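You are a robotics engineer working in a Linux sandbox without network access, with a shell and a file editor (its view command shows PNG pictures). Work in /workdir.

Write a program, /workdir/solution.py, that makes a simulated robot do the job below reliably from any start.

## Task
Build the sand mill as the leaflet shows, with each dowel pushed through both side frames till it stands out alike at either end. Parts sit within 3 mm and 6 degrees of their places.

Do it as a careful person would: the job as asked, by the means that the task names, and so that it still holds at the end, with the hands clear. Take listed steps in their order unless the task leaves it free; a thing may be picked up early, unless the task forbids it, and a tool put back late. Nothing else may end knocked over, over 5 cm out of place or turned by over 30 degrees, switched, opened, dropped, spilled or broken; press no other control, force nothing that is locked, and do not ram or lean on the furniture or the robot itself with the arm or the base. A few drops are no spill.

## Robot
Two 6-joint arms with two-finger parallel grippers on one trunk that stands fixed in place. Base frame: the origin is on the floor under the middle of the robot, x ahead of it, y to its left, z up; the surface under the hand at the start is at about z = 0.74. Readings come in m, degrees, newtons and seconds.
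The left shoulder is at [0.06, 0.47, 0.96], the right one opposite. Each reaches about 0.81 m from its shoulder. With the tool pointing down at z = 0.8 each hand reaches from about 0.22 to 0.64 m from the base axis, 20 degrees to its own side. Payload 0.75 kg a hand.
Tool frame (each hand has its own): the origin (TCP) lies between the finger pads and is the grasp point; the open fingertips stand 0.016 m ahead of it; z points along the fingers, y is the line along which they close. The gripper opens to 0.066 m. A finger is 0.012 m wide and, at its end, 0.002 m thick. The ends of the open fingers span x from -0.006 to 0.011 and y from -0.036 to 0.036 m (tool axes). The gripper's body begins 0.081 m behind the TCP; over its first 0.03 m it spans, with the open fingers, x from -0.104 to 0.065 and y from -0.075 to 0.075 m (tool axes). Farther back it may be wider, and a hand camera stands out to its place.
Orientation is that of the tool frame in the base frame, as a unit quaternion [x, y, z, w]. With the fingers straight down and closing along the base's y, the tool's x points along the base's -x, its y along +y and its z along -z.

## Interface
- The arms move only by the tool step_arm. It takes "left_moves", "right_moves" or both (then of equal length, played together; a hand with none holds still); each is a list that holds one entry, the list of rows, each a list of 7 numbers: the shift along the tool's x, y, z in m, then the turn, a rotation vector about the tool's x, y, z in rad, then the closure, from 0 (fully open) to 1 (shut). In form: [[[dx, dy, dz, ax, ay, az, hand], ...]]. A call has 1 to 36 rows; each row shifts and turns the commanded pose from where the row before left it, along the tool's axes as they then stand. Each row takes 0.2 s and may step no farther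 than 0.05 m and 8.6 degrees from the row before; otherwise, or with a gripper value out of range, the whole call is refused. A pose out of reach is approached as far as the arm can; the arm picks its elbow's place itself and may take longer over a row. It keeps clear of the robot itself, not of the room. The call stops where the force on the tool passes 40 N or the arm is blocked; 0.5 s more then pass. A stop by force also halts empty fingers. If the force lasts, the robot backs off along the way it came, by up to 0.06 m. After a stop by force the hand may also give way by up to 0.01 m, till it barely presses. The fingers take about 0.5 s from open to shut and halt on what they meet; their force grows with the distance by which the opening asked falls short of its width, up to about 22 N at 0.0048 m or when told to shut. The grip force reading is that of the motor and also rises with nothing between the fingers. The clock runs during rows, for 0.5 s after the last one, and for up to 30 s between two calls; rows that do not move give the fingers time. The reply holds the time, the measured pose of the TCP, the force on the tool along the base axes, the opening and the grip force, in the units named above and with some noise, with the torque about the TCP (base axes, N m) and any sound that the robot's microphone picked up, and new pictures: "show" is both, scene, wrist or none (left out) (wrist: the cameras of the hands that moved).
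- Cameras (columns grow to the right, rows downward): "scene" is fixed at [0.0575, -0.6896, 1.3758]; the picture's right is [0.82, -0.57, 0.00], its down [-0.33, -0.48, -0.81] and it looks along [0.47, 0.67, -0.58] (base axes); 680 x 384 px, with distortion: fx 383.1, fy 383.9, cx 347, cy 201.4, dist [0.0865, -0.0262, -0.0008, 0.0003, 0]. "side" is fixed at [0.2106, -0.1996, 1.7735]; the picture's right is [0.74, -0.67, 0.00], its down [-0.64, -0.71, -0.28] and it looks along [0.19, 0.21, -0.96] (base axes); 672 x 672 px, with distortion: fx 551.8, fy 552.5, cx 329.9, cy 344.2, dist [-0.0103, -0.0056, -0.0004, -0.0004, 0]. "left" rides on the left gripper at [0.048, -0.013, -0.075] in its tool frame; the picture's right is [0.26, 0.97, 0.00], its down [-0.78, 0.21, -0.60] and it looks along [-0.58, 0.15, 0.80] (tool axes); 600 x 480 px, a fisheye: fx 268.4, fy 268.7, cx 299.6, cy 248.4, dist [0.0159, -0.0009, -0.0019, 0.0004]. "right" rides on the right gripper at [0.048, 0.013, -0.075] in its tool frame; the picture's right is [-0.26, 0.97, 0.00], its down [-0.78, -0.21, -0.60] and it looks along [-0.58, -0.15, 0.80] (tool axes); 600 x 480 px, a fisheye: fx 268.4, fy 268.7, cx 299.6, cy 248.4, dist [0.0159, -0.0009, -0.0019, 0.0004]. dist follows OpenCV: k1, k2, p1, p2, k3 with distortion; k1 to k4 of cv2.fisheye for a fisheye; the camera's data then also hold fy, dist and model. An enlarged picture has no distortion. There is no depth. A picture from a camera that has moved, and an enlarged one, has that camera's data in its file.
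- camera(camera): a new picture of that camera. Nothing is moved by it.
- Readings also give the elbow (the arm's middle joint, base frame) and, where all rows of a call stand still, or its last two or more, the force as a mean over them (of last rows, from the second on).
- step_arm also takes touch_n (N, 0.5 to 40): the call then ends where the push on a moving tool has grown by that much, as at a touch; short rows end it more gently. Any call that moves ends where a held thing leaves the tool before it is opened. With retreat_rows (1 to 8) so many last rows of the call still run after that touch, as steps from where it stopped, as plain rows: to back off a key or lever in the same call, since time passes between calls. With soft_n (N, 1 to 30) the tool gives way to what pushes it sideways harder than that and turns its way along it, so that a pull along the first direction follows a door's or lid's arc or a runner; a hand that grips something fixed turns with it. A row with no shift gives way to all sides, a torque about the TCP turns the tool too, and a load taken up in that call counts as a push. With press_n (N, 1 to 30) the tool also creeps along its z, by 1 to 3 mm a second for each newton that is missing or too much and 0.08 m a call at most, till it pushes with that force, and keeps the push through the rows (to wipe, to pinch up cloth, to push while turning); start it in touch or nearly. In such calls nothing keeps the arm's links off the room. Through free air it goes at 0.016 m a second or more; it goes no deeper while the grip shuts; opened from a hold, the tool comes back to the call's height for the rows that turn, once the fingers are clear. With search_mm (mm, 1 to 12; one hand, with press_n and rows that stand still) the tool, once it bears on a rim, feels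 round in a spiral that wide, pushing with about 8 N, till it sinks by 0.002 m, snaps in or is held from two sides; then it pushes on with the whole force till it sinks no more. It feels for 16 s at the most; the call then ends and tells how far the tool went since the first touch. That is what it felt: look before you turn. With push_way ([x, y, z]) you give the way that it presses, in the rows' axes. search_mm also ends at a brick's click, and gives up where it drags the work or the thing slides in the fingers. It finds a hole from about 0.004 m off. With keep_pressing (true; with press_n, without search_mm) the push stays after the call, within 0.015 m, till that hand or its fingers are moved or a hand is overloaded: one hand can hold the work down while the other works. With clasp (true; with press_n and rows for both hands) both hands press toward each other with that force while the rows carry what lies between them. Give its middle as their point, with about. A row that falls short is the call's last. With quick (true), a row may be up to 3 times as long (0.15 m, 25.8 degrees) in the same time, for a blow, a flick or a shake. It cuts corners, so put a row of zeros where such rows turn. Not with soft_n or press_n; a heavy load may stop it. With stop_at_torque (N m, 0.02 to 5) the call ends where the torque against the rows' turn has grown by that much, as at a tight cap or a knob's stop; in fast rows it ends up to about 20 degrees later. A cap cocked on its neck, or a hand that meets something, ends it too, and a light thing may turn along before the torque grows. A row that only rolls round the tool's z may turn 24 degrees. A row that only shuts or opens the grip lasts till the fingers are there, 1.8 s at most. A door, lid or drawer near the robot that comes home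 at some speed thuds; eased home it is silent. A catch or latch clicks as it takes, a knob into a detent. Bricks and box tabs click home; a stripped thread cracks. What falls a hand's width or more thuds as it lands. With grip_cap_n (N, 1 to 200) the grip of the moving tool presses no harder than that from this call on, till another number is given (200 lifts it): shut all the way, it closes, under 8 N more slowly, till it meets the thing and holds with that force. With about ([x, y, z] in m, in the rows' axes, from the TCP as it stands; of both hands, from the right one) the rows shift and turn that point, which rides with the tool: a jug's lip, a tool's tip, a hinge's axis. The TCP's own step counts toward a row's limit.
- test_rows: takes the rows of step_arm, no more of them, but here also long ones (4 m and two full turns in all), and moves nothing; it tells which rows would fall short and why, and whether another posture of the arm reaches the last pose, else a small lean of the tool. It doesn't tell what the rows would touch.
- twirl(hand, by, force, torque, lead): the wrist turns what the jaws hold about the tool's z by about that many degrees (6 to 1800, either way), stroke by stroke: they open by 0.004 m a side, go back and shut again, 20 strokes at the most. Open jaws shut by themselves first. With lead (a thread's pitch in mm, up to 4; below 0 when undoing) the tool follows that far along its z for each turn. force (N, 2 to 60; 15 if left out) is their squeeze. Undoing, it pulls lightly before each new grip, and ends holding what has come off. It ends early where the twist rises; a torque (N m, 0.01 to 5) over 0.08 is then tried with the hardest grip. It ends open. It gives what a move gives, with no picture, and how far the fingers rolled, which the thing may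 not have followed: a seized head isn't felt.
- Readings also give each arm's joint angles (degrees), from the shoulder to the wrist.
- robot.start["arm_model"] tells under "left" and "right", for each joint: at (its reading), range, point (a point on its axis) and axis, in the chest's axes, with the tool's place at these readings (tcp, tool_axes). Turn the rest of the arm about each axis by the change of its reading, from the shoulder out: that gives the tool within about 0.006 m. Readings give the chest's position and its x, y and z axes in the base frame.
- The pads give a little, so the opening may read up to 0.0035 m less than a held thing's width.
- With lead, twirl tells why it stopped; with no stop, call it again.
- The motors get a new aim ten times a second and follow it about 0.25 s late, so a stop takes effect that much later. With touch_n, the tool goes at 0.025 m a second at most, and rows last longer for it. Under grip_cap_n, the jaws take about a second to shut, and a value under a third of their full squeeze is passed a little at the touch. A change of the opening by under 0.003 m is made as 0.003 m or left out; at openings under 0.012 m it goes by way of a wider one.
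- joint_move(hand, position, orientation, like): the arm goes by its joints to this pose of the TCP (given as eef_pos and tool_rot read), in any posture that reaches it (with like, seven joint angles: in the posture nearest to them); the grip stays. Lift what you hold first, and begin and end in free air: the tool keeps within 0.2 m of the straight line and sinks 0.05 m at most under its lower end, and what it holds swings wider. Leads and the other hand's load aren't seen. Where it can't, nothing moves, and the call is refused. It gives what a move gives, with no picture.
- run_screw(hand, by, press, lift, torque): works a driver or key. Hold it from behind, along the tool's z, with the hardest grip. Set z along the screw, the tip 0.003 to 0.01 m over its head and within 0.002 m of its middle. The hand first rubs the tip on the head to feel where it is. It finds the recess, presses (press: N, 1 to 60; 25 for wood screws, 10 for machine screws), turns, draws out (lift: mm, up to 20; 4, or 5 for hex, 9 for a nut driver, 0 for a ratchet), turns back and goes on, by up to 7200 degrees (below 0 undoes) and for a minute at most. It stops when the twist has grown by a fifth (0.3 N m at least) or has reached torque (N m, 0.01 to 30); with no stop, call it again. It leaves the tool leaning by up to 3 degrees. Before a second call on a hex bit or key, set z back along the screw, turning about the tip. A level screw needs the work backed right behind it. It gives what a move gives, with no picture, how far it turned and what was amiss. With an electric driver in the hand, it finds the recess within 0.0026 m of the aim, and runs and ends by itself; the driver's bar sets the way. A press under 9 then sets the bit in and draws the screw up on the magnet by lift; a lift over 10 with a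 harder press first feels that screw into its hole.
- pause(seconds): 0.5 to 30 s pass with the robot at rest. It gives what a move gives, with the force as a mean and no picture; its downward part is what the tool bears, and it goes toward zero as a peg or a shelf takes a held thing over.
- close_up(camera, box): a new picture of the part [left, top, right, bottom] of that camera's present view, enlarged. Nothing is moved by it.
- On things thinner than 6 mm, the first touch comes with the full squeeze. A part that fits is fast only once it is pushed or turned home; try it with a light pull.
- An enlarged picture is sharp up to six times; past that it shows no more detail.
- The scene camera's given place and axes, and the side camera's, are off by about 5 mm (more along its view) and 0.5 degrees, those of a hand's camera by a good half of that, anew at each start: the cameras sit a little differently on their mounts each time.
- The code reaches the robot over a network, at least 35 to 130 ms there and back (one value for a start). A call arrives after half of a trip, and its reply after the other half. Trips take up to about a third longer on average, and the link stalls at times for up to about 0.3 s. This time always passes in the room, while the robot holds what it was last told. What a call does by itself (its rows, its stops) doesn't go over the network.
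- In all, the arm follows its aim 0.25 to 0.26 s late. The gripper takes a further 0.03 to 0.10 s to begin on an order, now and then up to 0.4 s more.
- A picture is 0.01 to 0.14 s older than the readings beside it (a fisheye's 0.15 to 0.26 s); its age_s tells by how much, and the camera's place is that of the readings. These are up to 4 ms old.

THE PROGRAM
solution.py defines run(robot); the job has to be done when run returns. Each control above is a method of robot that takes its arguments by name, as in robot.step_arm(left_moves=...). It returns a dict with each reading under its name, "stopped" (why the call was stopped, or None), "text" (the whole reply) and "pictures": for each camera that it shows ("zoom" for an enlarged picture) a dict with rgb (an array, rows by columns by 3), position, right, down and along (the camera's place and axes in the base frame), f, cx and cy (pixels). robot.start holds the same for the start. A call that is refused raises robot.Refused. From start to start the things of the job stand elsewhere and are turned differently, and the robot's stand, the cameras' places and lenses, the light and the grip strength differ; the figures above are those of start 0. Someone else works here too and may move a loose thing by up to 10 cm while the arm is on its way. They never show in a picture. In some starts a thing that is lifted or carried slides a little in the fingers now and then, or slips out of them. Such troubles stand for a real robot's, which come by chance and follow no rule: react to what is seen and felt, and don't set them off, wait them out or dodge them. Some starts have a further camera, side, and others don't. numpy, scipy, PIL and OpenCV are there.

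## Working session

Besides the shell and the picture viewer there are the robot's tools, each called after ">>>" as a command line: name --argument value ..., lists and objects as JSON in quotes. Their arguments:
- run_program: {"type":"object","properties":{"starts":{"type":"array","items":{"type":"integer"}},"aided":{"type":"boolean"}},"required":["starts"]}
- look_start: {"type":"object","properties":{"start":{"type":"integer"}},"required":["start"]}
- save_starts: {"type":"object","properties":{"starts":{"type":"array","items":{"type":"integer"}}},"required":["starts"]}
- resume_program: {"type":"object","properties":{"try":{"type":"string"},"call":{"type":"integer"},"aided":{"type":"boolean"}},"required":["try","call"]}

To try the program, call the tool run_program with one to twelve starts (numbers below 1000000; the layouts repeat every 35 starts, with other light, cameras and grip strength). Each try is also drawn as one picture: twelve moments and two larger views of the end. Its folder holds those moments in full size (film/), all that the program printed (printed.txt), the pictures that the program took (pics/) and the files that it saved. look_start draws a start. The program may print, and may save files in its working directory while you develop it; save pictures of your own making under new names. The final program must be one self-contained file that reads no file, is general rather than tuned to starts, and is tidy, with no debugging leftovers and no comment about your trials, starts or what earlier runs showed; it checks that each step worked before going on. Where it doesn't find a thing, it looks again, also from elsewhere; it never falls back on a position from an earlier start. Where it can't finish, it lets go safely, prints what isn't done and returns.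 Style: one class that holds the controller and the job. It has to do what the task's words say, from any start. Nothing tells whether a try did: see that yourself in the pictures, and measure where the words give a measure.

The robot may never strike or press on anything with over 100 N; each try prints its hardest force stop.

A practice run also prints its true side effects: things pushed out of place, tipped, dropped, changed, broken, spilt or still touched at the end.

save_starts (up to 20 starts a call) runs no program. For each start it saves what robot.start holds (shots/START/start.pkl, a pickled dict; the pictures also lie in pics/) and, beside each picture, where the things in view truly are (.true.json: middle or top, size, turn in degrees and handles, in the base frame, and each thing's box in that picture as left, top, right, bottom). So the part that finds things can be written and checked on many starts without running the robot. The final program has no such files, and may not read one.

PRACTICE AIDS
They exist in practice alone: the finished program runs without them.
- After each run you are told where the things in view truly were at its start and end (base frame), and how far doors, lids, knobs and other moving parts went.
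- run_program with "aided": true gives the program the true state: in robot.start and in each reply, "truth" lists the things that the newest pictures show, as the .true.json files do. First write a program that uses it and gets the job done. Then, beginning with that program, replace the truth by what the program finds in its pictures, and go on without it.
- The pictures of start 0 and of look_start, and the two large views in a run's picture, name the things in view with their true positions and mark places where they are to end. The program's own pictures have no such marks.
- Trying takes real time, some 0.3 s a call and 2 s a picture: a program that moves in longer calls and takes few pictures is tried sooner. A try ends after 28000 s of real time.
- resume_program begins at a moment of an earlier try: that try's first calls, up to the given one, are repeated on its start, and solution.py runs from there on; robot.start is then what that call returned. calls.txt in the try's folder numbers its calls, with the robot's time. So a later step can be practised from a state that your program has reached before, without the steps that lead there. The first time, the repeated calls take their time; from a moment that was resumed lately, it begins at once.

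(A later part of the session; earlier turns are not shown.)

```bash
cd /workdir && cat src/d_arm.py src/d_holds.py src/e_core.py
```

```text
# ---------------------------------------------------------------- the arms

HANDS = ("left", "right")
OTHER = {"left": "right", "right": "left"}
SIDE = {"left": 1, "right": -1}
JOINT_SIGNS = {"left": np.array([-1, 1, 1, -1, 1, -1]), "right": np.ones(6)}
# The range that is used: inside the stops, and clear of a straight elbow and a straight wrist.
JOINT_LOW = np.array([-170, -99, 22, -170, 15, -170]) * DEG
JOINT_HIGH = np.array([170, 66, 170, 170, 121, 170]) * DEG
UPPER_ARM, FOREARM, HAND = np.array([0.05955, 0, 0.3]), 0.3, 0.1997
FULL_OPENING = 66
COMPLIANCE = np.array([0.2, 0.165, 0.143, 0.5, 0.5, 0.5]) * DEG


def chain(q):
    """Each joint's axes, the elbow, the wrist and the tool's pose, all seen from the shoulder."""
    turns = [spin(2, q[..., 0])]
    for joint, axis in enumerate((1, 1, 2, 1, 2), 1):
        turns.append(turns[-1] @ spin(axis, q[..., joint]))
    elbow = turns[1] @ UPPER_ARM
    wrist = elbow + FOREARM * turns[2][..., 2]
    return turns, elbow, wrist, pose(wrist + HAND * turns[5][..., 2], turns[5])


def forward(q):
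    return chain(q)[3]


def jacobian(q):
    """How the tool moves, in its own axes, with each joint."""
    turns, elbow, wrist, T = chain(q)
    axes = np.array([turn[:, axis] for turn, axis in zip(turns, (2, 1, 1, 2, 1, 2))])
    levers = T[:3, 3] - np.array([0 * elbow, 0 * elbow, elbow, wrist, wrist, wrist])
    return np.c_[np.cross(axes, levers) @ T[:3, :3], axes @ T[:3, :3]].T


def backward(T):
    """The posture for a pose of the tool; not a number where the arm is too short."""
    wrist = T[..., :3, 3] - HAND * T[..., :3, 2]
    upper, kink = norm(UPPER_ARM), np.arctan2(UPPER_ARM[0], UPPER_ARM[2])
    cosine = (norm(wrist) ** 2 - upper ** 2 - FOREARM ** 2) / (2 * upper * FOREARM)
    bend = np.arccos(np.where(np.abs(cosine) < 1, cosine, np.nan))
    waist = np.arctan2(wrist[..., 1], wrist[..., 0])
    shoulder = (np.arctan2(norm(wrist[..., :2]), wrist[..., 2]) - kink
                - np.arctan2(FOREARM * np.sin(bend), upper + FOREARM * np.cos(bend)))
    M = spin(1, -shoulder - bend - kink) @ spin(2, -waist) @ T[..., :3, :3]
    return np.stack([waist, shoulder, bend + kink, np.arctan2(M[..., 1, 2], M[..., 0, 2]),
                     np.arccos(np.clip(M[..., 2, 2], -1, 1)), np.arctan2(M[..., 2, 1], -M[..., 2, 0])], -1)


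def strain(q):
    """A cost that grows toward the ends of the joints' range; infinite beyond them."""
    room = np.nan_to_num(np.minimum(q - JOINT_LOW, JOINT_HIGH - q), nan=-1)
    near = np.maximum(1 - room / (np.array([20, 12, 25, 25, 20, 25]) * DEG), 0)
    return np.where(room.min(-1) < 0, np.inf, (near ** 2).sum(-1))


def aims_for(q, way):
    """The poses to ask for, so that the soft joints, which sag and stick, come to these postures going that way."""
    turns, elbow, wrist, T = chain(q)
    weights = ((elbow / 2, 7.8, 2), ((elbow + wrist) / 2, 6.9, 4), (0.55 * wrist + 0.45 * T[..., :3, 3], 7.8, 6))
    torque = np.zeros(q.shape)
    for joint, (axis, pivot) in enumerate(((1, 0), (1, elbow), (2, wrist), (1, wrist)), 1):
        for place, weight, joints in weights:
            if joint < joints:
                torque[..., joint] -= weight * np.cross(turns[joint][..., axis], place - pivot)[..., 2]
    friction = (np.abs(torque) * [0, 0.118, 0.11, 0, 0, 0] + [0.16, 0.03, 0.03, 0.13, 0.2, 0.12]) * DEG
    return forward(q - torque * COMPLIANCE + way * friction)


def finger_section(depth):
    """Across a finger, that many millimetres behind its tip: x from and to, y from and to."""
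    half, middle = np.interp(depth, (0, 66, 74), (5.5, 27.5, 19)), np.interp(depth, (0, 66), (3.5, 0.5))
    return middle - half, middle + half, 0.1 * min(depth, 66), np.interp(depth, (0, 49, 66), (2, 23.6, 25.5))


def finger_balls():
    balls = []
    for depth in (1.5, 5, 10, 16, 24, 34, 46, 60, 76):
        x0, x1, y0, y1 = finger_section(depth)
        radius = (y1 - y0) / 2
        count = 1 + int(np.ceil((x1 - x0 - 2 * radius) / (radius + 4)))
        balls += [(x, y0 + radius, 16 - depth, radius) for x in np.linspace(x0 + radius, x1 - radius, count)]
    return np.array(balls)


def finger_shape(sign):
    depths = (0, 20, 49, 66, 88)
    return shape([], [np.vstack([block(*finger_section(d), 16 - d, 16 - d) for d in ends]) * [1, sign, 1]
                      for ends in zip(depths, depths[1:])])


def palm_shape(sign):
    return shape([], [block(-20, 20, -75, 75, -100, -73), block(47, 66, -10 - 13 * sign, 10 - 13 * sign, -95, -75),
                      block(-104, -55, -21, 21, -133, -90), block(-55, 0, -15, 15, -135, -105),
                      block(-30, 30, -32, 32, -220, -100)])


FINGER_BALLS = finger_balls()
FINGERS = {sign: finger_shape(sign) for sign in (1, -1)}
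PALMS = {hand: palm_shape(SIDE[hand]) for hand in HANDS}
LINK = shape([], [block(-30, 45, -35, 35, -20, 300)])
FURNITURE = shape([], [block(100, 1100, -900, 900, 700, 740), block(-200, 172, -620, 620, 770, 835),
                       block(-40, 140, 380, 560, 835, 1000), block(-40, 140, -560, -380, 835, 1000)])


def hand_balls(hand, opening):
    """Balls (x, y, z, radius; tool axes, metres) that fill the gripper, opened that many millimetres."""
    finger = FINGER_BALLS + [0, opening / 2, 0, 0]
    palm = [(x, y, -87, 16) for x in (-7, 7) for y in np.linspace(-62, 62, 7)]
    palm += [(x, y, z, 14) for x in (-91, -68) for y in (-9, 9) for z in (-103, -120)]
    palm += [(56, -13 * SIDE[hand], -85, 16), (33, 0, -88, 9), (-40, 0, -122, 17)]
    palm += [(0, 0, z, 36) for z in (-128, -165, -200)]
    return np.vstack([finger, finger * [1, -1, 1, 1], palm]) * MM


def box_gaps(points, boxes):
    """The distance of each point from the nearest of the boxes (negative inside)."""
    poses, sizes = boxes
    flat = points.reshape(-1, 3).astype(np.float32)
    low, high = flat.min(0), flat.max(0)
    reach = (np.abs(poses[:, :3, :3]) @ sizes[:, :3, None])[..., 0] + 0.08
    near = ((poses[:, :3, 3] + reach > low) & (poses[:, :3, 3] - reach < high)).all(1)
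    gaps = np.full(len(flat), 0.08, np.float32)
    for back, (a, b, c, radius) in zip(inv(poses[near]).astype(np.float32), sizes[near].astype(np.float32)):
        x, y, z = np.abs(back[:3, :3] @ flat.T + back[:3, 3:])
        x, y, z = x - (a - radius), y - (b - radius), z - c
        side = np.hypot(np.maximum(x, 0), np.maximum(y, 0)) + np.minimum(np.maximum(x, y), 0) - radius
        np.minimum(gaps, np.hypot(np.maximum(side, 0), np.maximum(z, 0)) + np.minimum(np.maximum(side, z), 0), gaps)
    return gaps.reshape(points.shape[:-1])


def boxes_of(shapes):
    return np.concatenate([T @ form["boxes"] for form, T in shapes]), np.concatenate([form["sizes"] for form, _ in shapes])


def hand_shapes(hand, tool, opening):
    return [*((FINGERS[s], tool @ shift(y=s * opening / 2)) for s in (1, -1)), (PALMS[hand], tool)]


def pace(path, speed=1.0):
    """The running length of a path of postures, in rows at that share of the full speed."""
    T = forward(path)
    steps = np.maximum(norm(np.diff(T[:, :3, 3], axis=0)) / 0.036, np.abs(np.diff(path, axis=0)).max(1) / (8 * DEG))
    steps = np.maximum(steps, norm(log(inv(T[:-1]) @ T[1:])[:, 3:]) / (7 * DEG))
    return np.r_[0, np.cumsum(steps)] / speed


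def resample(path, lengths, at):
    return np.stack([np.interp(at, lengths, joint) for joint in path.T], -1)


def between(a, b, count):
    return a + np.linspace(0, 1, count)[:, None] * (b - a)


def straight(A, B, count):
    """Poses along the straight line from A to B."""
    share = np.linspace(0, 1, count)[:, None]
    turn = Rotation.from_rotvec(share * log(inv(A) @ B)[3:]).as_matrix()
    return pose(A[:3, 3] + share * (B - A)[:3, 3], A[:3, :3] @ turn)


def pointing(azimuth, tilt, roll):
    """The tool leaning from straight down toward an azimuth; at roll 0 its camera is on the upper side."""
    return about(2, azimuth) @ about(1, -np.asarray(tilt)) @ about(0, 180) @ about(2, roll)


def backing(tool, line):
    """The vector along that line which leads back from the tool."""
    return line * -np.sign(tool[..., :3, 2] @ line)[..., None]


# ---------------------------------------------------------------- ways to hold the parts

ALL_ROUND = range(-165, 181, 15)
SLACK = 14


def pinches(points, closing, way, width, bite, tilts, cost=0.0, rolls=(0, 180)):
    """Holds that close along an axis on one of these points. The fingers come along the given way, or
    tilted about that axis, and their tips reach past the point by the bite."""
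    axes = pose(turn=np.column_stack([np.cross(closing, way), closing, way]))
    pad = np.array([3.5, 0, 16 - bite])
    return [(shift(*point) @ axes @ about(1, tilt) @ about(2, roll) @ shift(*-pad), width, pad * MM, cost)
            for point in points for tilt in tilts for roll in rolls]


def hold_set(kind, holds, axis=None, flip=None):
    """Keeps the holds in which the hand is clear of the part. A round part has an axis; flip is an axis
    about which half a turn leaves the part as it was."""
    own = boxes_of([(SHAPES[kind], np.eye(4))])
    kept = []
    for hold in holds:
        balls = hand_balls("left", min(hold[1] + SLACK, FULL_OPENING))
        if (box_gaps(apply(hold[0], balls[:, :3]), own) - balls[:, 3]).min() > 1.5 * MM:
            kept.append(hold)
    return dict(zip(("tool", "width", "pad", "cost"), map(np.array, zip(*kept))), axis=axis, flip=flip)


def symmetries(kind, step=10):
    holds = HOLDS[kind]
    turns = np.eye(4)[None] if holds["axis"] is None else about(holds["axis"], np.arange(0, 360, step))
    return turns if holds["flip"] is None else np.concatenate([turns, turns @ about(holds["flip"], 180)])


def wheel_holds(kind):
    return hold_set(kind, pinches([(0, 0, 22)], Y, -Z, 38, 6, [0], rolls=[0])
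                    + pinches([(0, -16, 0)], X, Y, 56, 8, (0, 20, 40), 1), axis=1, flip=2)


def cup_holds(kind, height, bite):
    return hold_set(kind, pinches([(0, 0, height)], X, -Z, 54, bite, range(0, 181, 15)), axis=2)


# The dowel's first hold is the one that it is pushed in with: at its very end, the camera facing its tip.
HOLDS = {
    "base": hold_set("base", pinches([(0, 37.8, -5)], Y, -Z, 36.4, 4, range(-45, 46, 15))
                     + pinches([(-25, 37.8, -5), (25, 37.8, -5)], Y, -Z, 36.4, 4, range(-45, 46, 15), 1.5)
                     + pinches([(78.3, 0, -5)], X, -Z, 47.4, 4, range(-45, 46, 15), 1.5), flip=2),
    "tray": hold_set("tray", pinches([(0, 0, 21)], Y, -Z, 38, 5, range(-60, 61, 15))
                     + pinches([(-32, 0, 21), (32, 0, 21)], Y, -Z, 38, 5, range(-60, 61, 30), 1)
                     + pinches([(52.7, 0, 23)], X, -Z, 2.6, 5, range(-45, 46, 15), 2)
                     + pinches([(-32, 0, 8), (32, 0, 8)], Y, Z, 38, 5, (-30, 0, 30), 1)
                     + pinches([(-32, 16, 13.5), (32, 16, 13.5)], Z, -Y, 27, 5, (-30, 0, 30), 1), flip=2),
    "frame": hold_set("frame", pinches([(-10, 0, 96)], Y, -Z, 6, 8, range(-30, 46, 15))
                      + pinches([(-42, 0, 96), (10, 0, 58)], Y, -Z, 6, 8, range(-30, 46, 15), 1)
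                      + pinches([(-74, 0, 120), (74, 0, 120), (-74, 0, 60), (74, 0, 60)], Y, -Z, 6, 8, range(-90, 91, 45), 2)
                      + [hold for way in (Y, -Y) for hold in pinches([(5, 0, 51.5)], Z, way, 31, 1.5, (-20, 0, 20), 1)
                         + pinches([(74, 0, 90)], X, way, 32, 1.5, (-20, 0, 20), 2)]),
    "deck": hold_set("deck", pinches([(0, 0, 3)], Y, -Z, 54, 6, range(-45, 46, 15))
                     + pinches([(-25, 0, 3), (25, 0, 3)], Y, -Z, 54, 6, range(-45, 46, 15), 1)
                     + pinches([(-14, 22, 3), (-14, -22, 3)], Y, -Z, 10.5, 4, (-20, 0, 20), 2)
                     + [hold for way in (Z, -Z) for hold in
                        pinches([(-28, 0, 3), (0, 0, 3), (28, 0, 3)], Y, way, 54, 1.5, (0,), 2)]),
    "dowel": hold_set("dowel", pinches([(0, -40.5, 0)], X, -Z, 10, 6.5, [57], rolls=[0])
                      + pinches([(0, 12, 0)], X, -Z, 10, 5, range(-30, 31, 15), 0.3)
                      + pinches([(0, 40, 0)], X, -Z, 10, 5, range(-30, 31, 15), 0.6)
                      + pinches([(0, 25, 0)], X, -Z, 10, 3, range(-30, 31, 15), 1), axis=1, flip=2),
    "yellow": wheel_holds("yellow"), "red": wheel_holds("red"),
    "hopper": cup_holds("hopper", 36, 6), "sieve": cup_holds("sieve", 14, 4)}
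# The pose of the tool whose shut fingertips touch the middle of a dowel's end.
FINGERTIP = shift(y=-48) @ pose(turn=HOLDS["dowel"]["tool"][0, :3, :3]) @ shift(-8, 0, -16)


# ---------------------------------------------------------------- the controller and the job

MODEL_ERROR = spread(0.15, 0.12)
CLEARANCE, LIFT = 22 * MM, 30 * MM


class Setback(Exception):
    """A step didn't go as planned."""


class SandMill:
    def __init__(self, robot):
        self.robot = robot
        self.dice = np.random.default_rng(0)
        self.parent, self.local, self.block, self.kind = {}, {}, {}, {}
        self.cover = np.zeros((0, 0))
        self.q, self.opening, self.offsets = {}, {}, {}
        self.aim, self.closure, self.resting = {}, {}, {}
        self.shoulder, self.table_tone, self.lens = {}, {}, {}
        self.frames, self.fitted = [], {}
        self.bare = np.zeros(GROUND.shape[:2], bool)
        start = robot.start
        for hand in HANDS:
            picture = start["pictures"][hand]
            axes = Rotation.from_matrix(np.array([picture[k] for k in ("right", "down", "along")]).T).as_matrix()
            shoulder = np.add(start["chest position"], start["arm_model"][hand]["point"][1])
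            self.shoulder[hand], self.offsets[hand], self.lens[hand] = shoulder, np.zeros(6), picture
            self.add(hand + " stand", None, pose(shoulder), spread(4, 0.4))
            self.add(hand + " arm", hand + " stand", np.eye(4), np.diag(([0.5, 0.5, 0.5, 2, 1.5, 2] * np.array(DEG)) ** 2))
            self.add(hand, hand + " arm", np.eye(4), spread(0.35, 0.1))
            self.q[hand] = self.posture(start, hand)
            mount = inv(pose(shoulder) @ forward(self.q[hand])) @ pose(picture["position"], axes)
            self.add(hand + " camera", hand, mount, spread((2.5, 2.5, 3.5), 0.35))
            self.aim[hand], self.closure[hand], self.resting[hand] = None, 0.0, self.q[hand]
        self.take(start)

    # ------------------------------------------------------------ what is known
    # Stands, arms, hands, cameras and parts form a tree of poses. Each has six numbers in the filter:
    # a small motion in its own axes or, for an arm, the errors of its six joints.

    def add(self, name, parent, T, doubt, kind=None):
        if name not in self.block:
            self.block[name] = slice(len(self.cover), len(self.cover) + 6)
            self.cover = np.pad(self.cover, (0, 6))
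        block = self.block[name]
        self.cover[block], self.cover[:, block] = 0, 0
        self.cover[block, block] = doubt
        self.parent[name], self.local[name] = parent, T
        if kind:
            self.kind[name] = kind

    def place(self, name):
        return np.eye(4) if name is None else self.place(self.parent[name]) @ self.local[name]

    def rates(self, name, seen_from=None):
        """How the pose of one thing, seen from another, changes with the numbers in the filter."""
        if name is None:
            return np.zeros((6, len(self.cover)))
        rates = adjoint(inv(self.local[name])) @ self.rates(self.parent[name])
        rates[:, self.block[name]] = jacobian(self.q[name[:-4]]) if name.endswith(" arm") else np.eye(6)
        if seen_from:
            rates -= adjoint(inv(self.place(name)) @ self.place(seen_from)) @ self.rates(seen_from)
        return rates

    def doubt(self, name, seen_from=None):
        rates = self.rates(name, seen_from)
        return rates @ self.cover @ rates.T

    def loosen(self, name, doubt):
        self.cover[self.block[name], self.block[name]] += doubt

    def learn(self, rates, matrix, vector):
        """Takes in a measurement, given as an information matrix and vector."""
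        across = self.cover @ rates.T
        gain = across @ np.linalg.inv(np.eye(len(rates)) + matrix @ rates @ across)
        self.cover = self.cover - gain @ matrix @ across.T
        self.cover = (self.cover + self.cover.T) / 2
        change = gain @ vector
        for name, block in self.block.items():
            if name.endswith(" arm"):
                self.offsets[name[:-4]] += change[block]
                self.local[name] = forward(self.q[name[:-4]] + self.offsets[name[:-4]])
            else:
                self.local[name] = self.local[name] @ exp(change[block])

    def attach(self, name, parent):
        """From now on the part moves with that parent."""
        change = np.eye(len(self.cover))
        change[self.block[name]] = self.rates(name, parent)
        self.local[name], self.parent[name] = inv(self.place(parent)) @ self.place(name), parent
        self.cover = change @ self.cover @ change.T

    def held(self, hand):
        return next((name for name in self.kind if self.parent[name] == hand), None)

    def carried_by(self, name, carrier):
        return name is not None and (name == carrier or self.carried_by(self.parent[name], carrier))

    def posture(self, reply, hand):
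        """The joint angles, made finer with the reading of the tool's pose."""
        q = np.delete(reply[hand + "_joint angles"], 2) * JOINT_SIGNS[hand] * DEG
        read = pose(reply[hand + "_eef_pos"] - self.shoulder[hand],
                    Rotation.from_quat(reply[hand + "_tool_rot"]).as_matrix())
        rates = jacobian(q)
        weighted = rates.T @ np.linalg.inv(spread(0.1, 0.04))
        return q + np.linalg.solve(weighted @ rates + np.eye(6) / (0.035 * DEG) ** 2,
                                   weighted @ log(inv(forward(q)) @ read))

    def take(self, reply):
        """Takes in the readings. What is left of an arm's error fades as the arm moves on."""
        self.reply = reply
        for hand in HANDS:
            q, block = self.posture(reply, hand), self.block[hand]
            keep = np.exp(-np.abs(q - self.q[hand]).sum() / 0.8)
            self.cover[block] *= keep
            self.cover[:, block] *= keep
            self.loosen(hand, (1 - keep ** 2) * spread(0.35, 0.1) + spread(0.05, 0.015))
            self.local[hand] = exp(keep * log(self.local[hand]))
            self.local[hand + " arm"] = forward(q + self.offsets[hand])
            self.q[hand], self.opening[hand] = q, reply[hand + "_opening"] / MM

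    def joints(self, hand, T):
        """The joint readings at which the tool truly has that pose."""
        return backward(inv(self.place(hand + " stand")) @ T @ inv(self.local[hand])) - self.offsets[hand]

    def tool(self, hand, q):
        return self.place(hand + " stand") @ forward(q + self.offsets[hand]) @ self.local[hand]

    # ------------------------------------------------------------ moving the arms

    def anchor(self, hand):
        """Sets the commanded pose anew where it isn't known, at the place where the arm is."""
        aim = aims_for(self.q[hand], 0)
        self.take(self.robot.joint_move(hand=hand, position=(aim[:3, 3] + self.shoulder[hand]).tolist(),
                                        orientation=Rotation.from_matrix(aim[:3, :3]).as_quat().tolist()))
        self.aim[hand], self.resting[hand] = aim, self.q[hand]

    def send(self, aims, **options):
        """Plays poses for one or both hands. An arm that has none is asked to stay where it is;
        if it creeps away from there, its commanded pose must lie farther that way."""
        count = max(len(poses) for poses in aims.values())
        moves = {}
        for hand in HANDS:
            if hand not in aims and self.resting[hand] is not None:
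                creep = log(inv(forward(self.resting[hand])) @ forward(self.q[hand]))
                if options or self.aim[hand] is None or norm(creep[:3]) < 0.7 * MM:
                    continue
                self.aim[hand] = self.aim[hand] @ exp(creep * 1.5 * MM / norm(creep[:3]))
                say('   creep',hand,creep[:3]/MM)
            if self.aim[hand] is None:
                self.anchor(hand)
            poses = aims[hand] if hand in aims else aims_for(self.q[hand][None], 0)
            poses = np.concatenate([self.aim[hand][None], poses, np.repeat(poses[-1:], count - len(poses), 0)])
            moves[hand + "_moves"] = [np.c_[log(inv(poses[:-1]) @ poses[1:]), [self.closure[hand]] * count].tolist()]
            self.aim[hand], self.resting[hand] = poses[-1], None if hand in aims else self.q[hand]
        self.take(self.robot.step_arm(**moves, **options))
        if self.reply["stopped"]:
            self.aim = dict.fromkeys(HANDS)
            self.resting = dict(self.q)
            raise Setback(f"the arm stopped: {self.reply['stopped']}")

    def follow(self, hand, path, speed=1.0, free=True):
        """Runs from the present posture along a path of postures, starting and ending softly.
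        Where the tool comes to rest in free air tells how far off the commanded pose is."""
        path = np.vstack([self.q[hand], path])
        lengths = pace(path, speed)
        if lengths[-1] > 30:
            path = resample(path, lengths, np.linspace(0, lengths[-1], 81))
            self.follow(hand, path[1:41], speed, free)
            return self.follow(hand, path[41:], speed, free)
        ramp = 1 + int(np.ceil(min(2.5, np.sqrt(lengths[-1]))))
        rate = np.convolve(np.ones(int(np.ceil(lengths[-1] + 1e-6))), np.ones(ramp))
        rows = resample(path, lengths, np.r_[0, np.cumsum(rate)] / rate.sum() * lengths[-1])
        way = np.clip(np.diff(rows, axis=0) * (rate.sum() / rate)[:, None] / (0.08 * DEG), -1, 1)
        self.send({hand: aims_for(rows[1:], way)[[*range(len(way)), -1]]})
        miss = log(inv(forward(path[-1])) @ forward(self.q[hand]))
        if free and (norm(miss[:3]) > 8 * MM or norm(miss[3:]) > 3 * DEG):
            self.aim[hand] = None
            raise Setback(f"the {hand} arm fell short")
        if free:
            limit = np.repeat([2 * MM, 0.4 * DEG], 3)
            self.aim[hand] = self.aim[hand] @ exp(0.4 * np.clip(miss, -limit, limit))

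    def line(self, hand, T, speed=1.0, free=True):
        path = self.joints(hand, straight(self.place(hand), T, 12))
        if not np.isfinite(path).all() or np.abs(np.diff(path, axis=0)).max() > 25 * DEG:
            raise Setback("a straight move leads out of reach")
        self.follow(hand, path[1:], speed, free)

    def trim(self, hand, T, mm=1.2, speed=0.3):
        """A short move through free air, repeated while the tool comes to rest farther off than that."""
        for _ in range(4):
            if norm((self.place(hand) - T)[:3, 3]) > mm * MM or norm(log(inv(T) @ self.place(hand))[3:]) > mm * DEG:
                self.line(hand, T, speed)

    def set_opening(self, hand, opening, rows=2):
        """Stands still with the fingers that many millimetres apart (None: as they are)."""
        if opening is not None:
            self.closure[hand] = float(np.clip(1 - opening / FULL_OPENING, 0, 1))
        self.send({hand: np.repeat(aims_for(self.q[hand][None], 0), rows, 0)})
        self.resting[hand] = self.q[hand]

    def play(self, paths):
        """Runs one or both hands through a few poses that lie close together, one a row."""
        aims = {}
        for hand, tools in paths.items():
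            q = np.vstack([self.q[hand], self.joints(hand, tools)])
            if not np.abs(np.diff(q, axis=0)).max() < 6 * DEG:
                raise Setback("a small move leads out of reach")
            aims[hand] = aims_for(q[1:], np.clip(np.diff(q, axis=0) / (0.05 * DEG), -1, 1))[[*range(len(tools)), -1]]
        self.send(aims)

    def limit_grip(self, hand, newtons):
        """Held lightly, a part can turn between the pads and follow the hole that it is pushed into."""
        if self.resting[OTHER[hand]] is None:
            self.set_opening(OTHER[hand], None, 1)
        self.send({hand: np.repeat(aims_for(self.q[hand][None], 0), 2, 0)}, grip_cap_n=newtons)
        self.resting[hand] = self.q[hand]

    def press(self, hand, force):
        """Leans on what the tool touches with that force (base axes), and eases off again."""
        q = self.q[hand]
        lean = COMPLIANCE * (jacobian(q)[:3].T @ (force @ self.place(hand)[:3, :3]))
        share = np.array([0.2, 0.4, 0.6, 0.8, 1, 1, 1])[:, None]
        self.send({hand: aims_for(q + share * lean, np.clip(lean / (0.3 * DEG), -1, 1))})
        self.set_opening(hand, None)
```

```bash
cd /workdir && cat src/f_sight.py src/f_sight2.py src/g_plan.py
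```

```text
    # ------------------------------------------------------------ looking

    def arm_shapes(self, hand):
        """The fingers, the palm and the links of an arm, each with its pose."""
        stand = self.place(hand + " stand")
        turns, elbow = chain(self.q[hand] + self.offsets[hand])[:2]
        return hand_shapes(hand, self.place(hand), self.opening[hand]) + [
            (LINK, stand @ pose(elbow, turns[2])), (LINK, stand @ pose(turn=turns[1]))]

    def screens(self, hand, camera, but=()):
        """All that may hide something from a hand's camera at that pose."""
        back, own = inv(camera), self.local[hand + " camera"]
        bodies = [(FINGERS[s]["solids"], inv(own) @ shift(y=s * self.opening[hand] / 2), 2 * MM) for s in (1, -1)]
        bodies += [(form["solids"], back @ T, 2 * MM) for form, T in self.arm_shapes(OTHER[hand])]
        return bodies + [(SHAPES[kind]["solids"], back @ self.place(name), 0.3 * MM)
                         for name, kind in self.kind.items() if name not in but]

    def develop(self, hand, picture):
        tone = tones(picture["rgb"])
        if hand not in self.table_tone:
            self.table_tone[hand] = table_tone(picture, tone, self.place(hand + " camera"))
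        exposure = np.float32([0, 0, 0 if picture.get("model") == "fisheye" else 0.2])
        return dict(picture, hand=hand, tone=tone - self.table_tone[hand] + exposure)

    def slip(self, name, mm, degrees):
        """The spread of a held part's motion between the pads, in its own axes."""
        change = adjoint(inv(self.local[name]) @ shift(3.5, 0, 11))
        return change @ spread(mm * np.array([1, 0.2, 1]), degrees * np.array([0.5, 1, 0.5])) @ change.T

    def jolt(self, name):
        """The spread of a part's pose after a slip or a knock."""
        if self.parent[name] in HANDS:
            return self.slip(name, 7, 10)
        if self.parent[name] is not None:
            return spread(2, 2)
        roll = np.r_[np.cross(Y, self.place(name)[2, :3]) * 0.028, Y] * 15 * DEG * (self.kind[name] in WHEELS)
        return self.upright(self.place(name), (6, 6, 0.3), (0.2, 0.2, 5)) + np.outer(roll, roll)

    def match(self, picture, name):
        """Measures a part in a picture just taken. True if it is there, False if not, None if out of sight."""
        camera, form = picture["hand"] + " camera", SHAPES[self.kind[name]]
        guess, doubt = inv(self.place(camera)) @ self.place(name), self.doubt(name, camera) + MODEL_ERROR
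        screens = self.screens(picture["hand"], self.place(camera), but=[name])
        found = self.last_fit = refit(picture, form, guess, doubt, self.jolt(name), screens)
        if found is None:
            return None
        if found["share"] < (0.3 if np.trace(doubt[:3, :3]) < (8 * MM) ** 2 else 0.55) or found["surprise"] > 25:
            return False
        if found["jolted"]:
            self.loosen(name, self.jolt(name))
        self.absorb(name, camera, found)
        return True

    def absorb(self, name, camera, found):
        """Takes a fit into the filter, blurred by what the models may be off; a large step is taken in two."""
        sight, change = np.r_[inv(found["pose"])[:3, 3] - found["middle"], 0, 0, 0], adjoint(pose(found["middle"]))
        error = change @ (spread(0.1, 0.1) + 0.003 ** 2 * np.outer(sight, sight)) @ change.T
        blur = np.linalg.inv(np.eye(6) + found["matrix"] @ error)
        for weight in (0.03, 1):
            step = log(inv(self.place(name)) @ self.place(camera) @ found["pose"])
            if weight == 1 or norm(step[3:]) > 1.5 * DEG:
                self.learn(self.rates(name, camera), weight * blur @ found["matrix"],
                           weight * blur @ (found["vector"] + found["matrix"] @ step))

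    def look(self, hand, *names, close=False, at=None):
        """Measures parts with a hand's camera, and tells for each what match does.
        Then it looks closer at each of them, or at all around one point."""
        for arm in HANDS:
            self.loosen(arm, spread(0.1, 0.03))
        whole = self.develop(hand, self.robot.camera(camera=hand)["pictures"][hand])
        seen = [self.match(whole, name) for name in names]
        found = [name for name, there in zip(names, seen) if there]
        for name in found if close else ():
            self.look_closer(hand, apply(self.place(name), SHAPES[self.kind[name]]["points"]), [name])
        if at is not None and found:
            self.look_closer(hand, at + 0.03 * np.vstack([np.eye(3), -np.eye(3)]), found)
        return seen

    def look_closer(self, hand, points, names):
        """Measures parts in an enlarged picture of these points, unless they are large enough as they are."""
        lens, points = self.lens[hand], apply(inv(self.place(hand + " camera")), points)
        pixels = project(lens, points[in_view(lens, points)])
        if len(pixels) < 4 or np.ptp(pixels, axis=0).max() > 260:
            return
        half = max(np.ptp(pixels, axis=0).max() / 2 + 12, 60)
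        middle = np.clip((pixels.min(0) + pixels.max(0)) / 2, half, np.array(lens["rgb"].shape[1::-1]) - half - 1)
        box = [int(v) for v in (*(middle - half), *(middle + half))]
        picture = self.develop(hand, self.robot.close_up(camera=hand, box=box)["pictures"]["zoom"])
        for name in names:
            self.match(picture, name)

    def insight(self, hand, tool, name):
        """How much a picture from that pose of the tool would tell about a part."""
        camera = tool @ self.local[hand + " camera"]
        seen = marks(self.lens[hand], SHAPES[self.kind[name]], inv(camera) @ self.place(name),
                     self.screens(hand, camera, but=[name]), 200)
        if seen is None:
            return 0.0
        matrix = seen["rate"].T @ seen["rate"] / max(1, len(seen["rate"]) / 40)
        return 0.5 * np.linalg.slogdet(np.eye(6) + spread(1, 1) @ np.linalg.solve(np.eye(6) + matrix @ MODEL_ERROR, matrix))[1]

    def viewpoints(self, hand, focus, names, keep_clear=()):
        """Postures from which a hand's camera shows these parts well, the best first."""
        count = 1500
        azimuth, tilt, roll, distance = self.dice.uniform((-180, 10, -180, 180), (180, 85, 180, 280), (count, 4)).T
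        eye = self.local[hand + " camera"][:3, 3] / MM
        tools = pose(focus) @ pointing(azimuth, tilt, roll) @ shift(0.15 * distance - eye[0], -eye[1], -distance - eye[2])
        tools[0] = self.place(hand)
        q = self.joints(hand, tools)
        cost = strain(q) + 0.3 * np.abs(q - self.q[hand]).max(1)
        some = np.argsort(cost)[:min(300, np.isfinite(cost).sum())]
        some = some[self.gaps(hand, q[some], self.obstacles(hand, more=keep_clear)) > CLEARANCE][:40]
        gain = [sum(self.insight(hand, tools[k], name) for name in names) for k in some]
        return q[some[np.argsort(cost[some] - gain)]]

    # ------------------------------------------------------------ searching

    def upright(self, T, mm, degrees):
        """A spread that is given in the room's axes, in those of a thing at that pose."""
        change = adjoint(pose(turn=T[:3, :3].T))
        return change @ spread(mm, degrees) @ change.T

    def verify(self, picture, kind, poses, screens):
        """The best fit of a part's edges near one of these poses."""
        camera = self.place(picture["hand"] + " camera")
        tilt = np.sqrt(np.trace(self.doubt(picture["hand"] + " camera")[3:, 3:]) / 2) / DEG + 0.5
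        if kind in WHEELS:
            poses = poses @ about(1, [0, 15, 30])
        fits = [fit(picture, SHAPES[kind], inv(camera) @ T, self.upright(T, (5, 5, 3 * tilt), (tilt, tilt, 5)), screens)
                for T in poses]
        return max(filter(None, fits), key=lambda found: found["share"], default={"share": 0, "count": 0})

    def detect(self, picture, name, kind, rests):
        """Searches a picture for a thing, or for a holder with its load, in one of these poses. True if it is found."""
        camera = picture["hand"] + " camera"
        eye = self.place(camera)
        screens, best = self.screens(picture["hand"], eye), (0,)
        members = LOADS.get(kind, [(name, kind, np.eye(4)[None])])
        for rest, materials in rests:
            alike = [(SHAPES[other]["solids"], inv(eye) @ self.place(thing), 2 * MM) for thing, other in self.kind.items()
                     if other == "leaflet" or {*RESTING[other][0][1]} & {*materials, *[WOOD] * (BEECH in materials)}]
            colour = np.where(covered(picture, alike), 0.3, np.maximum(suits(picture, materials), 0.3 * picture["covered"]))
            shapes = [(SHAPES[part], rest @ poses[0]) for _, part, poses in members]
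            shapes += [(SHAPES[kind], rest)] * (kind in LOADS)
            for merit, T in sightings(picture, eye, shapes, colour, picture["table"], picture["hull"], self.dice)[:5]:
                placed = [(form["solids"], inv(eye) @ T @ local, 0.3 * MM) for form, local in shapes]
                fits = [self.verify(picture, part, T @ rest @ poses, screens + placed[:k] + placed[k + 1:])
                        for k, (_, part, poses) in enumerate(members)]
                share = np.mean([found["share"] * min(1, found["count"] / 40) for found in fits])
                say('   sighting',name,'%.2f %.2f'%(merit,share),[f['count'] for f in fits],mmdeg(T)[[0,1,5]])
                if share > 0.5 and share + merit > best[0]:
                    best = (share + merit, T @ rest, fits)
        if not best[0]:
            return False
        _, T, fits = best
        loose = kind in (*WHEELS, "leaflet") or len(rests) > 1
        self.add(name, None, T, self.upright(T, (50, 50, 0.4 + 3 * loose), (0.15 + 3 * loose,) * 2 + (30,)), kind)
        for (member, part, poses), found in zip(members, fits):
            if found["share"] < 0.4:
                continue
            if kind in LOADS:
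                local = poses[np.argmax((inv(T @ poses) @ eye @ found["pose"])[:, 0, 0])]
                self.add(member, name, local, spread((0.7, 1.5, 0.5), 0.6), part)
            elif kind in WHEELS:
                self.local[name] = T @ about(1, log(inv(T) @ eye @ found["pose"])[4] / DEG)
                self.loosen(name, spread(0, (0, 10, 0)))
            self.absorb(member, camera, found)
            self.attach(member, None)
        return True

    def scan(self, hand, wanted, known=()):
        """Takes a picture, measures the known things in it, and searches it for the wanted (name, kind, poses)."""
        picture = self.develop(hand, self.robot.camera(camera=hand)["pictures"][hand])
        for name in known:
            self.match(picture, name)
        camera = self.place(hand + " camera")
        bare = bare_table(picture, camera)
        if bare.sum() < 100:
            return
        picture["hull"] = ConvexHull(GROUND[bare | self.bare][:, :2]).equations
        for name, kind, rests in wanted:
            if name not in self.kind:
                picture["covered"] = covered(picture, self.screens(hand, self.place(hand + " camera")))
                picture["table"] = np.where(picture["covered"], 0.6, suits(picture, [TABLE]))
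                self.detect(picture, name, kind, rests)
        if np.trace(self.doubt(hand + " camera")[3:5, 3:5]) < (0.7 * DEG) ** 2:
            self.bare |= bare_table(picture, self.place(hand + " camera"))

    # ------------------------------------------------------------ finding room

    def obstacles(self, hand=None, but=(), more=()):
        """Boxes around all that stands on the table and, for a hand, around the other arm and its load."""
        shapes = [(FURNITURE, np.eye(4)), *more] + (self.arm_shapes(OTHER[hand]) if hand else [])
        return boxes_of(shapes + [(SHAPES[kind], self.place(name)) for name, kind in self.kind.items() if name not in but
                                  and (self.parent[name] not in HANDS or self.parent[name] == OTHER.get(hand))])

    def gaps(self, hand, q, boxes, opening=None):
        """For each posture, how near the arm comes to the boxes: as it is now, or empty and opened so far."""
        balls, load = hand_balls(hand, self.opening[hand] if opening is None else opening), self.held(hand)
        if load and opening is None:
            points = apply(self.local[load], SHAPES[self.kind[load]]["points"])
            balls = np.vstack([balls, np.c_[points, np.zeros(len(points))]])
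        _, elbow, wrist, T = chain(q + self.offsets[hand])
        forearm = elbow[..., None, :] + np.linspace(0, 0.85, 6)[:, None] * (wrist - elbow)[..., None, :]
        points = apply(self.place(hand + " stand"), np.concatenate([apply(T, balls[:, :3]), forearm], -2))
        return (box_gaps(points, boxes) - np.r_[balls[:, 3], [0.04] * 6]).min(-1)

    def route(self, hand, goal):
        """Postures to go by, so that the arm keeps its distance all the way; None if none are found."""
        boxes, ends = self.obstacles(hand), np.array([self.q[hand], goal])
        tools, room = self.tool(hand, ends), self.gaps(hand, ends, boxes)
        near = [shift(z=up) @ tools @ shift(z=-back) for up, back in ((40, 0), (90, 0), (150, 0), (0, 50), (50, 70))]
        mixed = ends[0] + self.dice.choice([0, 0.5, 1], (60, 1)) * (ends[1] - ends[0])
        mixed[:, 1] -= self.dice.uniform(5, 50, 60) * DEG
        mixed[15:] += self.dice.normal(0, 1, (45, 6)) * [20, 5, 15, 15, 15, 30] * DEG
        nodes = np.vstack([self.joints(hand, np.concatenate(near)), mixed, self.parked(hand)])
        nodes = nodes[np.isfinite(strain(nodes))]
        nodes = np.vstack([ends, nodes[self.gaps(hand, nodes, boxes) > min(CLEARANCE, room.min() + 8 * MM)]])
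        costs = (np.abs(nodes - nodes[:, None]) * [3, 3, 2, 1, 1, 1]).max(-1) + 0.5
        checked = set()
        for _ in range(300):
            lengths, before = dijkstra(costs, indices=1, return_predecessors=True)
            if np.isinf(lengths[0]):
                break
            stops = [0]
            while stops[-1] != 1:
                stops.append(before[stops[-1]])
            for a, b in zip(stops, stops[1:]):
                if (a, b) not in checked:
                    path = between(nodes[a], nodes[b], int(costs[a, b] * 12))
                    apart = norm((self.tool(hand, path)[:, None] - tools)[..., :3, :] @ [0.05, 0.05, 0.05, 1])
                    if (self.gaps(hand, path, boxes) < (room - 2 * MM + 0.15 * apart).min(1).clip(max=CLEARANCE)).any():
                        costs[a, b] = costs[b, a] = np.inf
                        break
                    checked.add((a, b))
            else:
                return nodes[stops[1:]]
        return None

    def parked(self, hand):
        return np.array([15 * SIDE[hand], -45, 115, 0, 75, 0]) * DEG

    def efforts(self, hand, tools, widths, extra, boxes, away):
        """The cost of working at each tool pose: with open fingers from behind, and laden along `away`."""
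        backs = tools @ shift(z=-np.array([0, 20, 60]).reshape((3,) + (1,) * (tools.ndim - 2)))
        q = self.joints(hand, np.concatenate([backs, (pose(backing(tools, away)) @ tools)[None]]))
        cost = strain(q).mean(0) + extra + 0.6 * (1 + tools[..., 2, 2])
        cost[~(np.abs(q - q[0]).max((0, -1)) < 40 * DEG) | (backs[2, ..., 2, 3] < TABLE_TOP + 0.02)] = np.inf
        cost[cost > np.sort(cost, None)[:1500][-1]] = np.inf
        widths = np.broadcast_to(widths, cost.shape)
        for width in np.unique(widths[np.isfinite(cost)]):
            some = np.isfinite(cost) & (widths == width)
            gap = self.gaps(hand, q[:3, some], boxes, min(width + SLACK, FULL_OPENING)).min(0)
            cost[some] += np.where(gap > 0.5 * MM, 2 * np.maximum(1 - gap / (6 * MM), 0) ** 2, np.inf)
        return cost

    def worth(self, name, targets, away, hands=HANDS, extra=0):
        """For each hand and hold, the cost of putting the part at the best of these targets."""
        kind = self.kind[name]
        holds, boxes = HOLDS[kind], self.obstacles(but=[name])
        tools = targets[:, None, None] @ symmetries(kind)[:, None] @ holds["tool"]
        extra = np.reshape(extra, (-1, 1, 1)) + holds["cost"]
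        return {hand: self.efforts(hand, tools, holds["width"], extra + (0 if hand in hands else np.inf), boxes, away)
                .min((0, 1)) for hand in HANDS}

    def passes(self, kind, giver, tool, width, value):
        """The cost of each hold (symmetry by hold) for the hand that takes over from one at that tool pose."""
        holds, boxes = HOLDS[kind], boxes_of(hand_shapes(giver, tool, width + SLACK))
        tools = symmetries(kind, 15)[:, None] @ holds["tool"]
        cost = np.zeros(tools.shape[:2]) + value + holds["cost"]
        for j in np.flatnonzero(np.isfinite(value)):
            balls = hand_balls(OTHER[giver], min(holds["width"][j] + SLACK, FULL_OPENING))
            gap = (box_gaps(apply(tools[:, j], balls[:, :3]), boxes) - balls[:, 3]).min(-1)
            cost[:, j] += np.where(gap > 12 * MM, 4 + 2 * np.maximum(1 - gap / 0.05, 0), np.inf)
        return cost

    def with_passes(self, kind, value, rounds):
        """The worth of each hold if the part may be passed from hand to hand first."""
        holds = HOLDS[kind]
        for _ in range(rounds):
            value = {hand: np.minimum(value[hand], [self.passes(kind, hand, tool, width, value[OTHER[hand]]).min()
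                                                    for tool, width in zip(holds["tool"], holds["width"])])
                     for hand in HANDS}
        return value

    def best_grasp(self, name, value, hands):
        """The cost, the hand, the hold and the tool's pose (in the part's axes), and how far that is askew."""
        kind = self.kind[name]
        holds, boxes = HOLDS[kind], self.obstacles()
        best = (np.inf, None, None, None, None)
        for skew in range(0, 37, 6):
            if best[0] < skew / 3 + min(value[hand].min() for hand in hands):
                break
            reaches = holds["width"] / 2 * np.sin(skew * DEG) < 16.5 - holds["pad"][:, 2] / MM
            penalty = np.where(reaches, skew / 3, np.inf)
            askew = pose(holds["pad"]) @ about(0, sorted({skew, -skew}))[:, None] @ pose(-holds["pad"])
            grasps = (symmetries(kind)[:, None] @ holds["tool"])[:, None] @ askew
            for hand in hands:
                cost = self.efforts(hand, self.place(name) @ grasps, holds["width"], value[hand] + penalty, boxes, LIFT * Z)
                i, k, j = np.unravel_index(cost.argmin(), cost.shape)
                if cost[i, k, j] < best[0]:
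                    best = (cost[i, k, j], hand, j, grasps[i, k, j], askew[k, j])
        return best
```

```bash
cd /workdir && cat src/h_handle.py
```

```text
    # ------------------------------------------------------------ handling parts

    def go(self, hand, goal, make_way=True):
        """Moves an arm through free air to a posture. The other arm steps aside if it has to."""
        stops = self.route(hand, goal)
        if stops is None and make_way:
            self.go(OTHER[hand], self.parked(OTHER[hand]), False)
            stops = self.route(hand, goal)
        if stops is None:
            raise Setback(f"the {hand} arm finds no way")
        for stop in stops:
            path = between(self.q[hand], stop, 16)
            narrow = self.gaps(hand, path, self.obstacles(hand)).min() < 0.7 * CLEARANCE
            self.follow(hand, path[1:], 0.5 if narrow else 1)

    def clear_for(self, hand, tools, opening):
        """Parks the other arm if it is near these poses of the tool."""
        other = OTHER[hand]
        if self.gaps(hand, self.joints(hand, tools), boxes_of(self.arm_shapes(other)), opening).min() < 1.5 * CLEARANCE:
            self.go(other, self.parked(other))

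    def watch(self, hand, focus, names, keep_clear=()):
        """Brings an empty hand to where it sees these parts well."""
        if self.closure[hand]:
            self.set_opening(hand, FULL_OPENING)
        for q in self.viewpoints(hand, focus, names, keep_clear)[:4]:
            if np.allclose(q, self.q[hand], atol=DEG):
                return
            if self.route(hand, q) is not None:
                return self.go(hand, q)
        raise Setback(f"the {hand} hand finds no view of the {names[0]}")

    def grip(self, hand, name, hold, grasp, askew=np.eye(4)):
        """Goes to a part, looking at it on the way in, and shuts the fingers on it."""
        width = HOLDS[self.kind[name]]["width"][hold]
        opening = min(width + SLACK, FULL_OPENING)
        back = self.joints(hand, self.place(name) @ grasp @ shift(z=-60))
        wide = self.gaps(hand, back, self.obstacles(hand), FULL_OPENING) > 8 * MM
        self.set_opening(hand, FULL_OPENING if wide else opening)
        self.go(hand, back, self.parent[name] not in HANDS)
        if not self.look(hand, name, close=True)[0]:
            raise Setback(f"the {name} isn't where it was")
        self.set_opening(hand, opening)
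        self.line(hand, self.place(name) @ grasp @ shift(z=-20), 0.5)
        if self.look(hand, name)[0] is False:
            raise Setback(f"the {name} isn't where it was")
        self.trim(hand, self.place(name) @ grasp, 1.5)
        self.set_opening(hand, 0, 4)
        if not width - 5 < self.opening[hand] < width + 3:
            raise Setback(f"the fingers missed the {name}")
        self.attach(name, hand)
        square = grasp @ inv(askew)
        self.local[name] = exp(log(self.local[name] @ square) * [1, 0, 1, 0, 1, 0]) @ inv(square)
        self.loosen(name, spread(1, 1.5))

    def check_hold(self, hand, mm=1.0, degrees=1.5):
        """Measures anew how the part lies in the fingers."""
        name = self.held(hand)
        self.loosen(name, self.slip(name, mm, degrees))
        if self.look(hand, name)[0] is False:
            raise Setback(f"the {name} has slipped")

    def pick(self, hand, name, hold, grasp, askew):
        self.clear_for(hand, self.place(name) @ grasp @ shift(z=[0, -60]), FULL_OPENING)
        self.grip(hand, name, hold, grasp, askew)
        height = self.place(name)[2, 3] + LIFT
        for _ in range(2):
            if self.place(name)[2, 3] < height - 7 * MM:
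                self.line(hand, pose((height - self.place(name)[2, 3]) * Z) @ self.place(hand), 0.2, False)
                self.check_hold(hand, 2, 3)

    def let_go(self, hand, parent, back=50, steady=None):
        """Opens the fingers and draws them back. Loose between them, a part is first steadied at that pose."""
        name, width = self.held(hand), self.opening[hand] + 1
        tool = None if steady is None else self.bring(hand, steady)
        self.attach(name, parent)
        if steady is not None:
            self.set_opening(hand, width + 3.5)
            self.trim(hand, pose(2 * MM * Z) @ tool, 1.0, 0.1)
            self.local[name] = inv(self.place(parent)) @ steady
        self.set_opening(hand, width + SLACK, 3)
        self.line(hand, self.place(hand) @ shift(z=-back), 0.4)
        self.loosen(name, spread(0.7, 1))

    def hand_over(self, giver, hold, value):
        """Passes a part to the other hand, in the air before the robot. Gives that hand's hold."""
        name, taker = self.held(giver), OTHER[giver]
        holds = HOLDS[self.kind[name]]
        cost = self.passes(self.kind[name], giver, inv(self.local[name]), holds["width"][hold], value[taker])
        best = np.argsort(cost, None)[:min(24, np.isfinite(cost).sum())]
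        turns, takes = np.unravel_index(best, cost.shape)
        grasps = symmetries(self.kind[name], 15)[turns] @ holds["tool"][takes]
        places = pose(self.dice.uniform((0.3, -0.08, 0.98), (0.45, 0.08, 1.1), (1500, 3)),
                      Rotation.random(1500, self.dice).as_matrix())
        giving = self.joints(giver, places @ inv(self.local[name]) @ shift(z=[[0], [-50]]))
        places, giving = (v[..., np.isfinite(strain(giving)).all(0), :, :] for v in (places, giving[..., None]))
        giving = giving[..., 0]
        taking = self.joints(taker, places[:, None] @ grasps @ shift(z=[[[0]], [[-60]]]))
        total = (strain(giving).mean(0) + 0.3 * np.abs(giving[0] - self.q[giver]).max(1))[:, None] + strain(taking).mean(0)
        total += cost.ravel()[best] + 0.2 * np.nan_to_num(np.abs(taking[0] - self.parked(taker)).max(-1))
        total += np.where(np.abs(taking[0] - taking[1]).max(-1) < 30 * DEG, 0, np.inf)
        for k, g in zip(*np.unravel_index(np.argsort(total, None)[:min(40, np.isfinite(total).sum())], total.shape)):
            if (self.gaps(giver, giving[:, k], self.obstacles(but=[name])).min() > CLEARANCE
                    and self.gaps(taker, taking[:, k, g], self.obstacles(but=[name]), FULL_OPENING).min() > CLEARANCE):
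                break
        else:
            raise Setback(f"the {name} can't be passed on")
        self.clear_for(giver, self.tool(giver, giving[:, k]), None)
        self.go(giver, giving[0, k])
        self.check_hold(giver)
        self.grip(taker, name, takes[g], grasps[g])
        self.set_opening(giver, self.opening[giver] + SLACK + 1, 3)
        self.line(giver, self.place(giver) @ shift(z=-50), 0.4)
        self.check_hold(taker, 2, 4)
        return takes[g]

    def fetch(self, name, value):
        """Gets a part into a hand in one of the holds that are worth most. Gives the hand."""
        kind, free = self.kind[name], [hand for hand in HANDS if not self.held(hand)]
        ahead = self.with_passes(kind, value, 2 * (len(free) - 1))
        cost, hand, hold, grasp, askew = self.best_grasp(name, ahead, free)
        if np.isinf(cost):
            raise Setback(f"the {name} is out of reach")
        self.pick(hand, name, hold, grasp, askew)
        for rounds in (1, 0):
            if value[hand][hold] > ahead[hand][hold]:
                ahead = self.with_passes(kind, value, rounds)
                hand, hold = OTHER[hand], self.hand_over(hand, hold, ahead)
        return hand

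    def move(self, name, spots, costs=0):
        """Sets a part down on the table, at the handiest of these poses."""
        hand = self.fetch(name, self.worth(name, spots, LIFT * Z, extra=costs))
        goals = spots[:, None] @ symmetries(self.kind[name])
        cost = self.efforts(hand, self.bring(hand, goals), self.opening[hand] + 1, np.reshape(costs, (-1, 1)),
                            self.obstacles(but=[name]), LIFT * Z)
        if np.isinf(cost.min()):
            raise Setback(f"there is no room to set the {name} down")
        goal = goals[np.unravel_index(cost.argmin(), cost.shape)]
        tools = self.bring(hand, shift(z=[0, 35]) @ goal)
        self.clear_for(hand, tools, None)
        self.go(hand, self.joints(hand, tools[1]))
        self.check_hold(hand)
        self.line(hand, self.bring(hand, shift(z=7) @ goal), 0.3)
        self.line(hand, self.bring(hand, shift(z=-1) @ goal), 0.1, False)
        self.let_go(hand, None)
        self.loosen(name, self.jolt(name) / 4)
        if self.look(hand, name, close=True)[0] is False:
            raise Setback(f"the {name} didn't stay where it was put")
```

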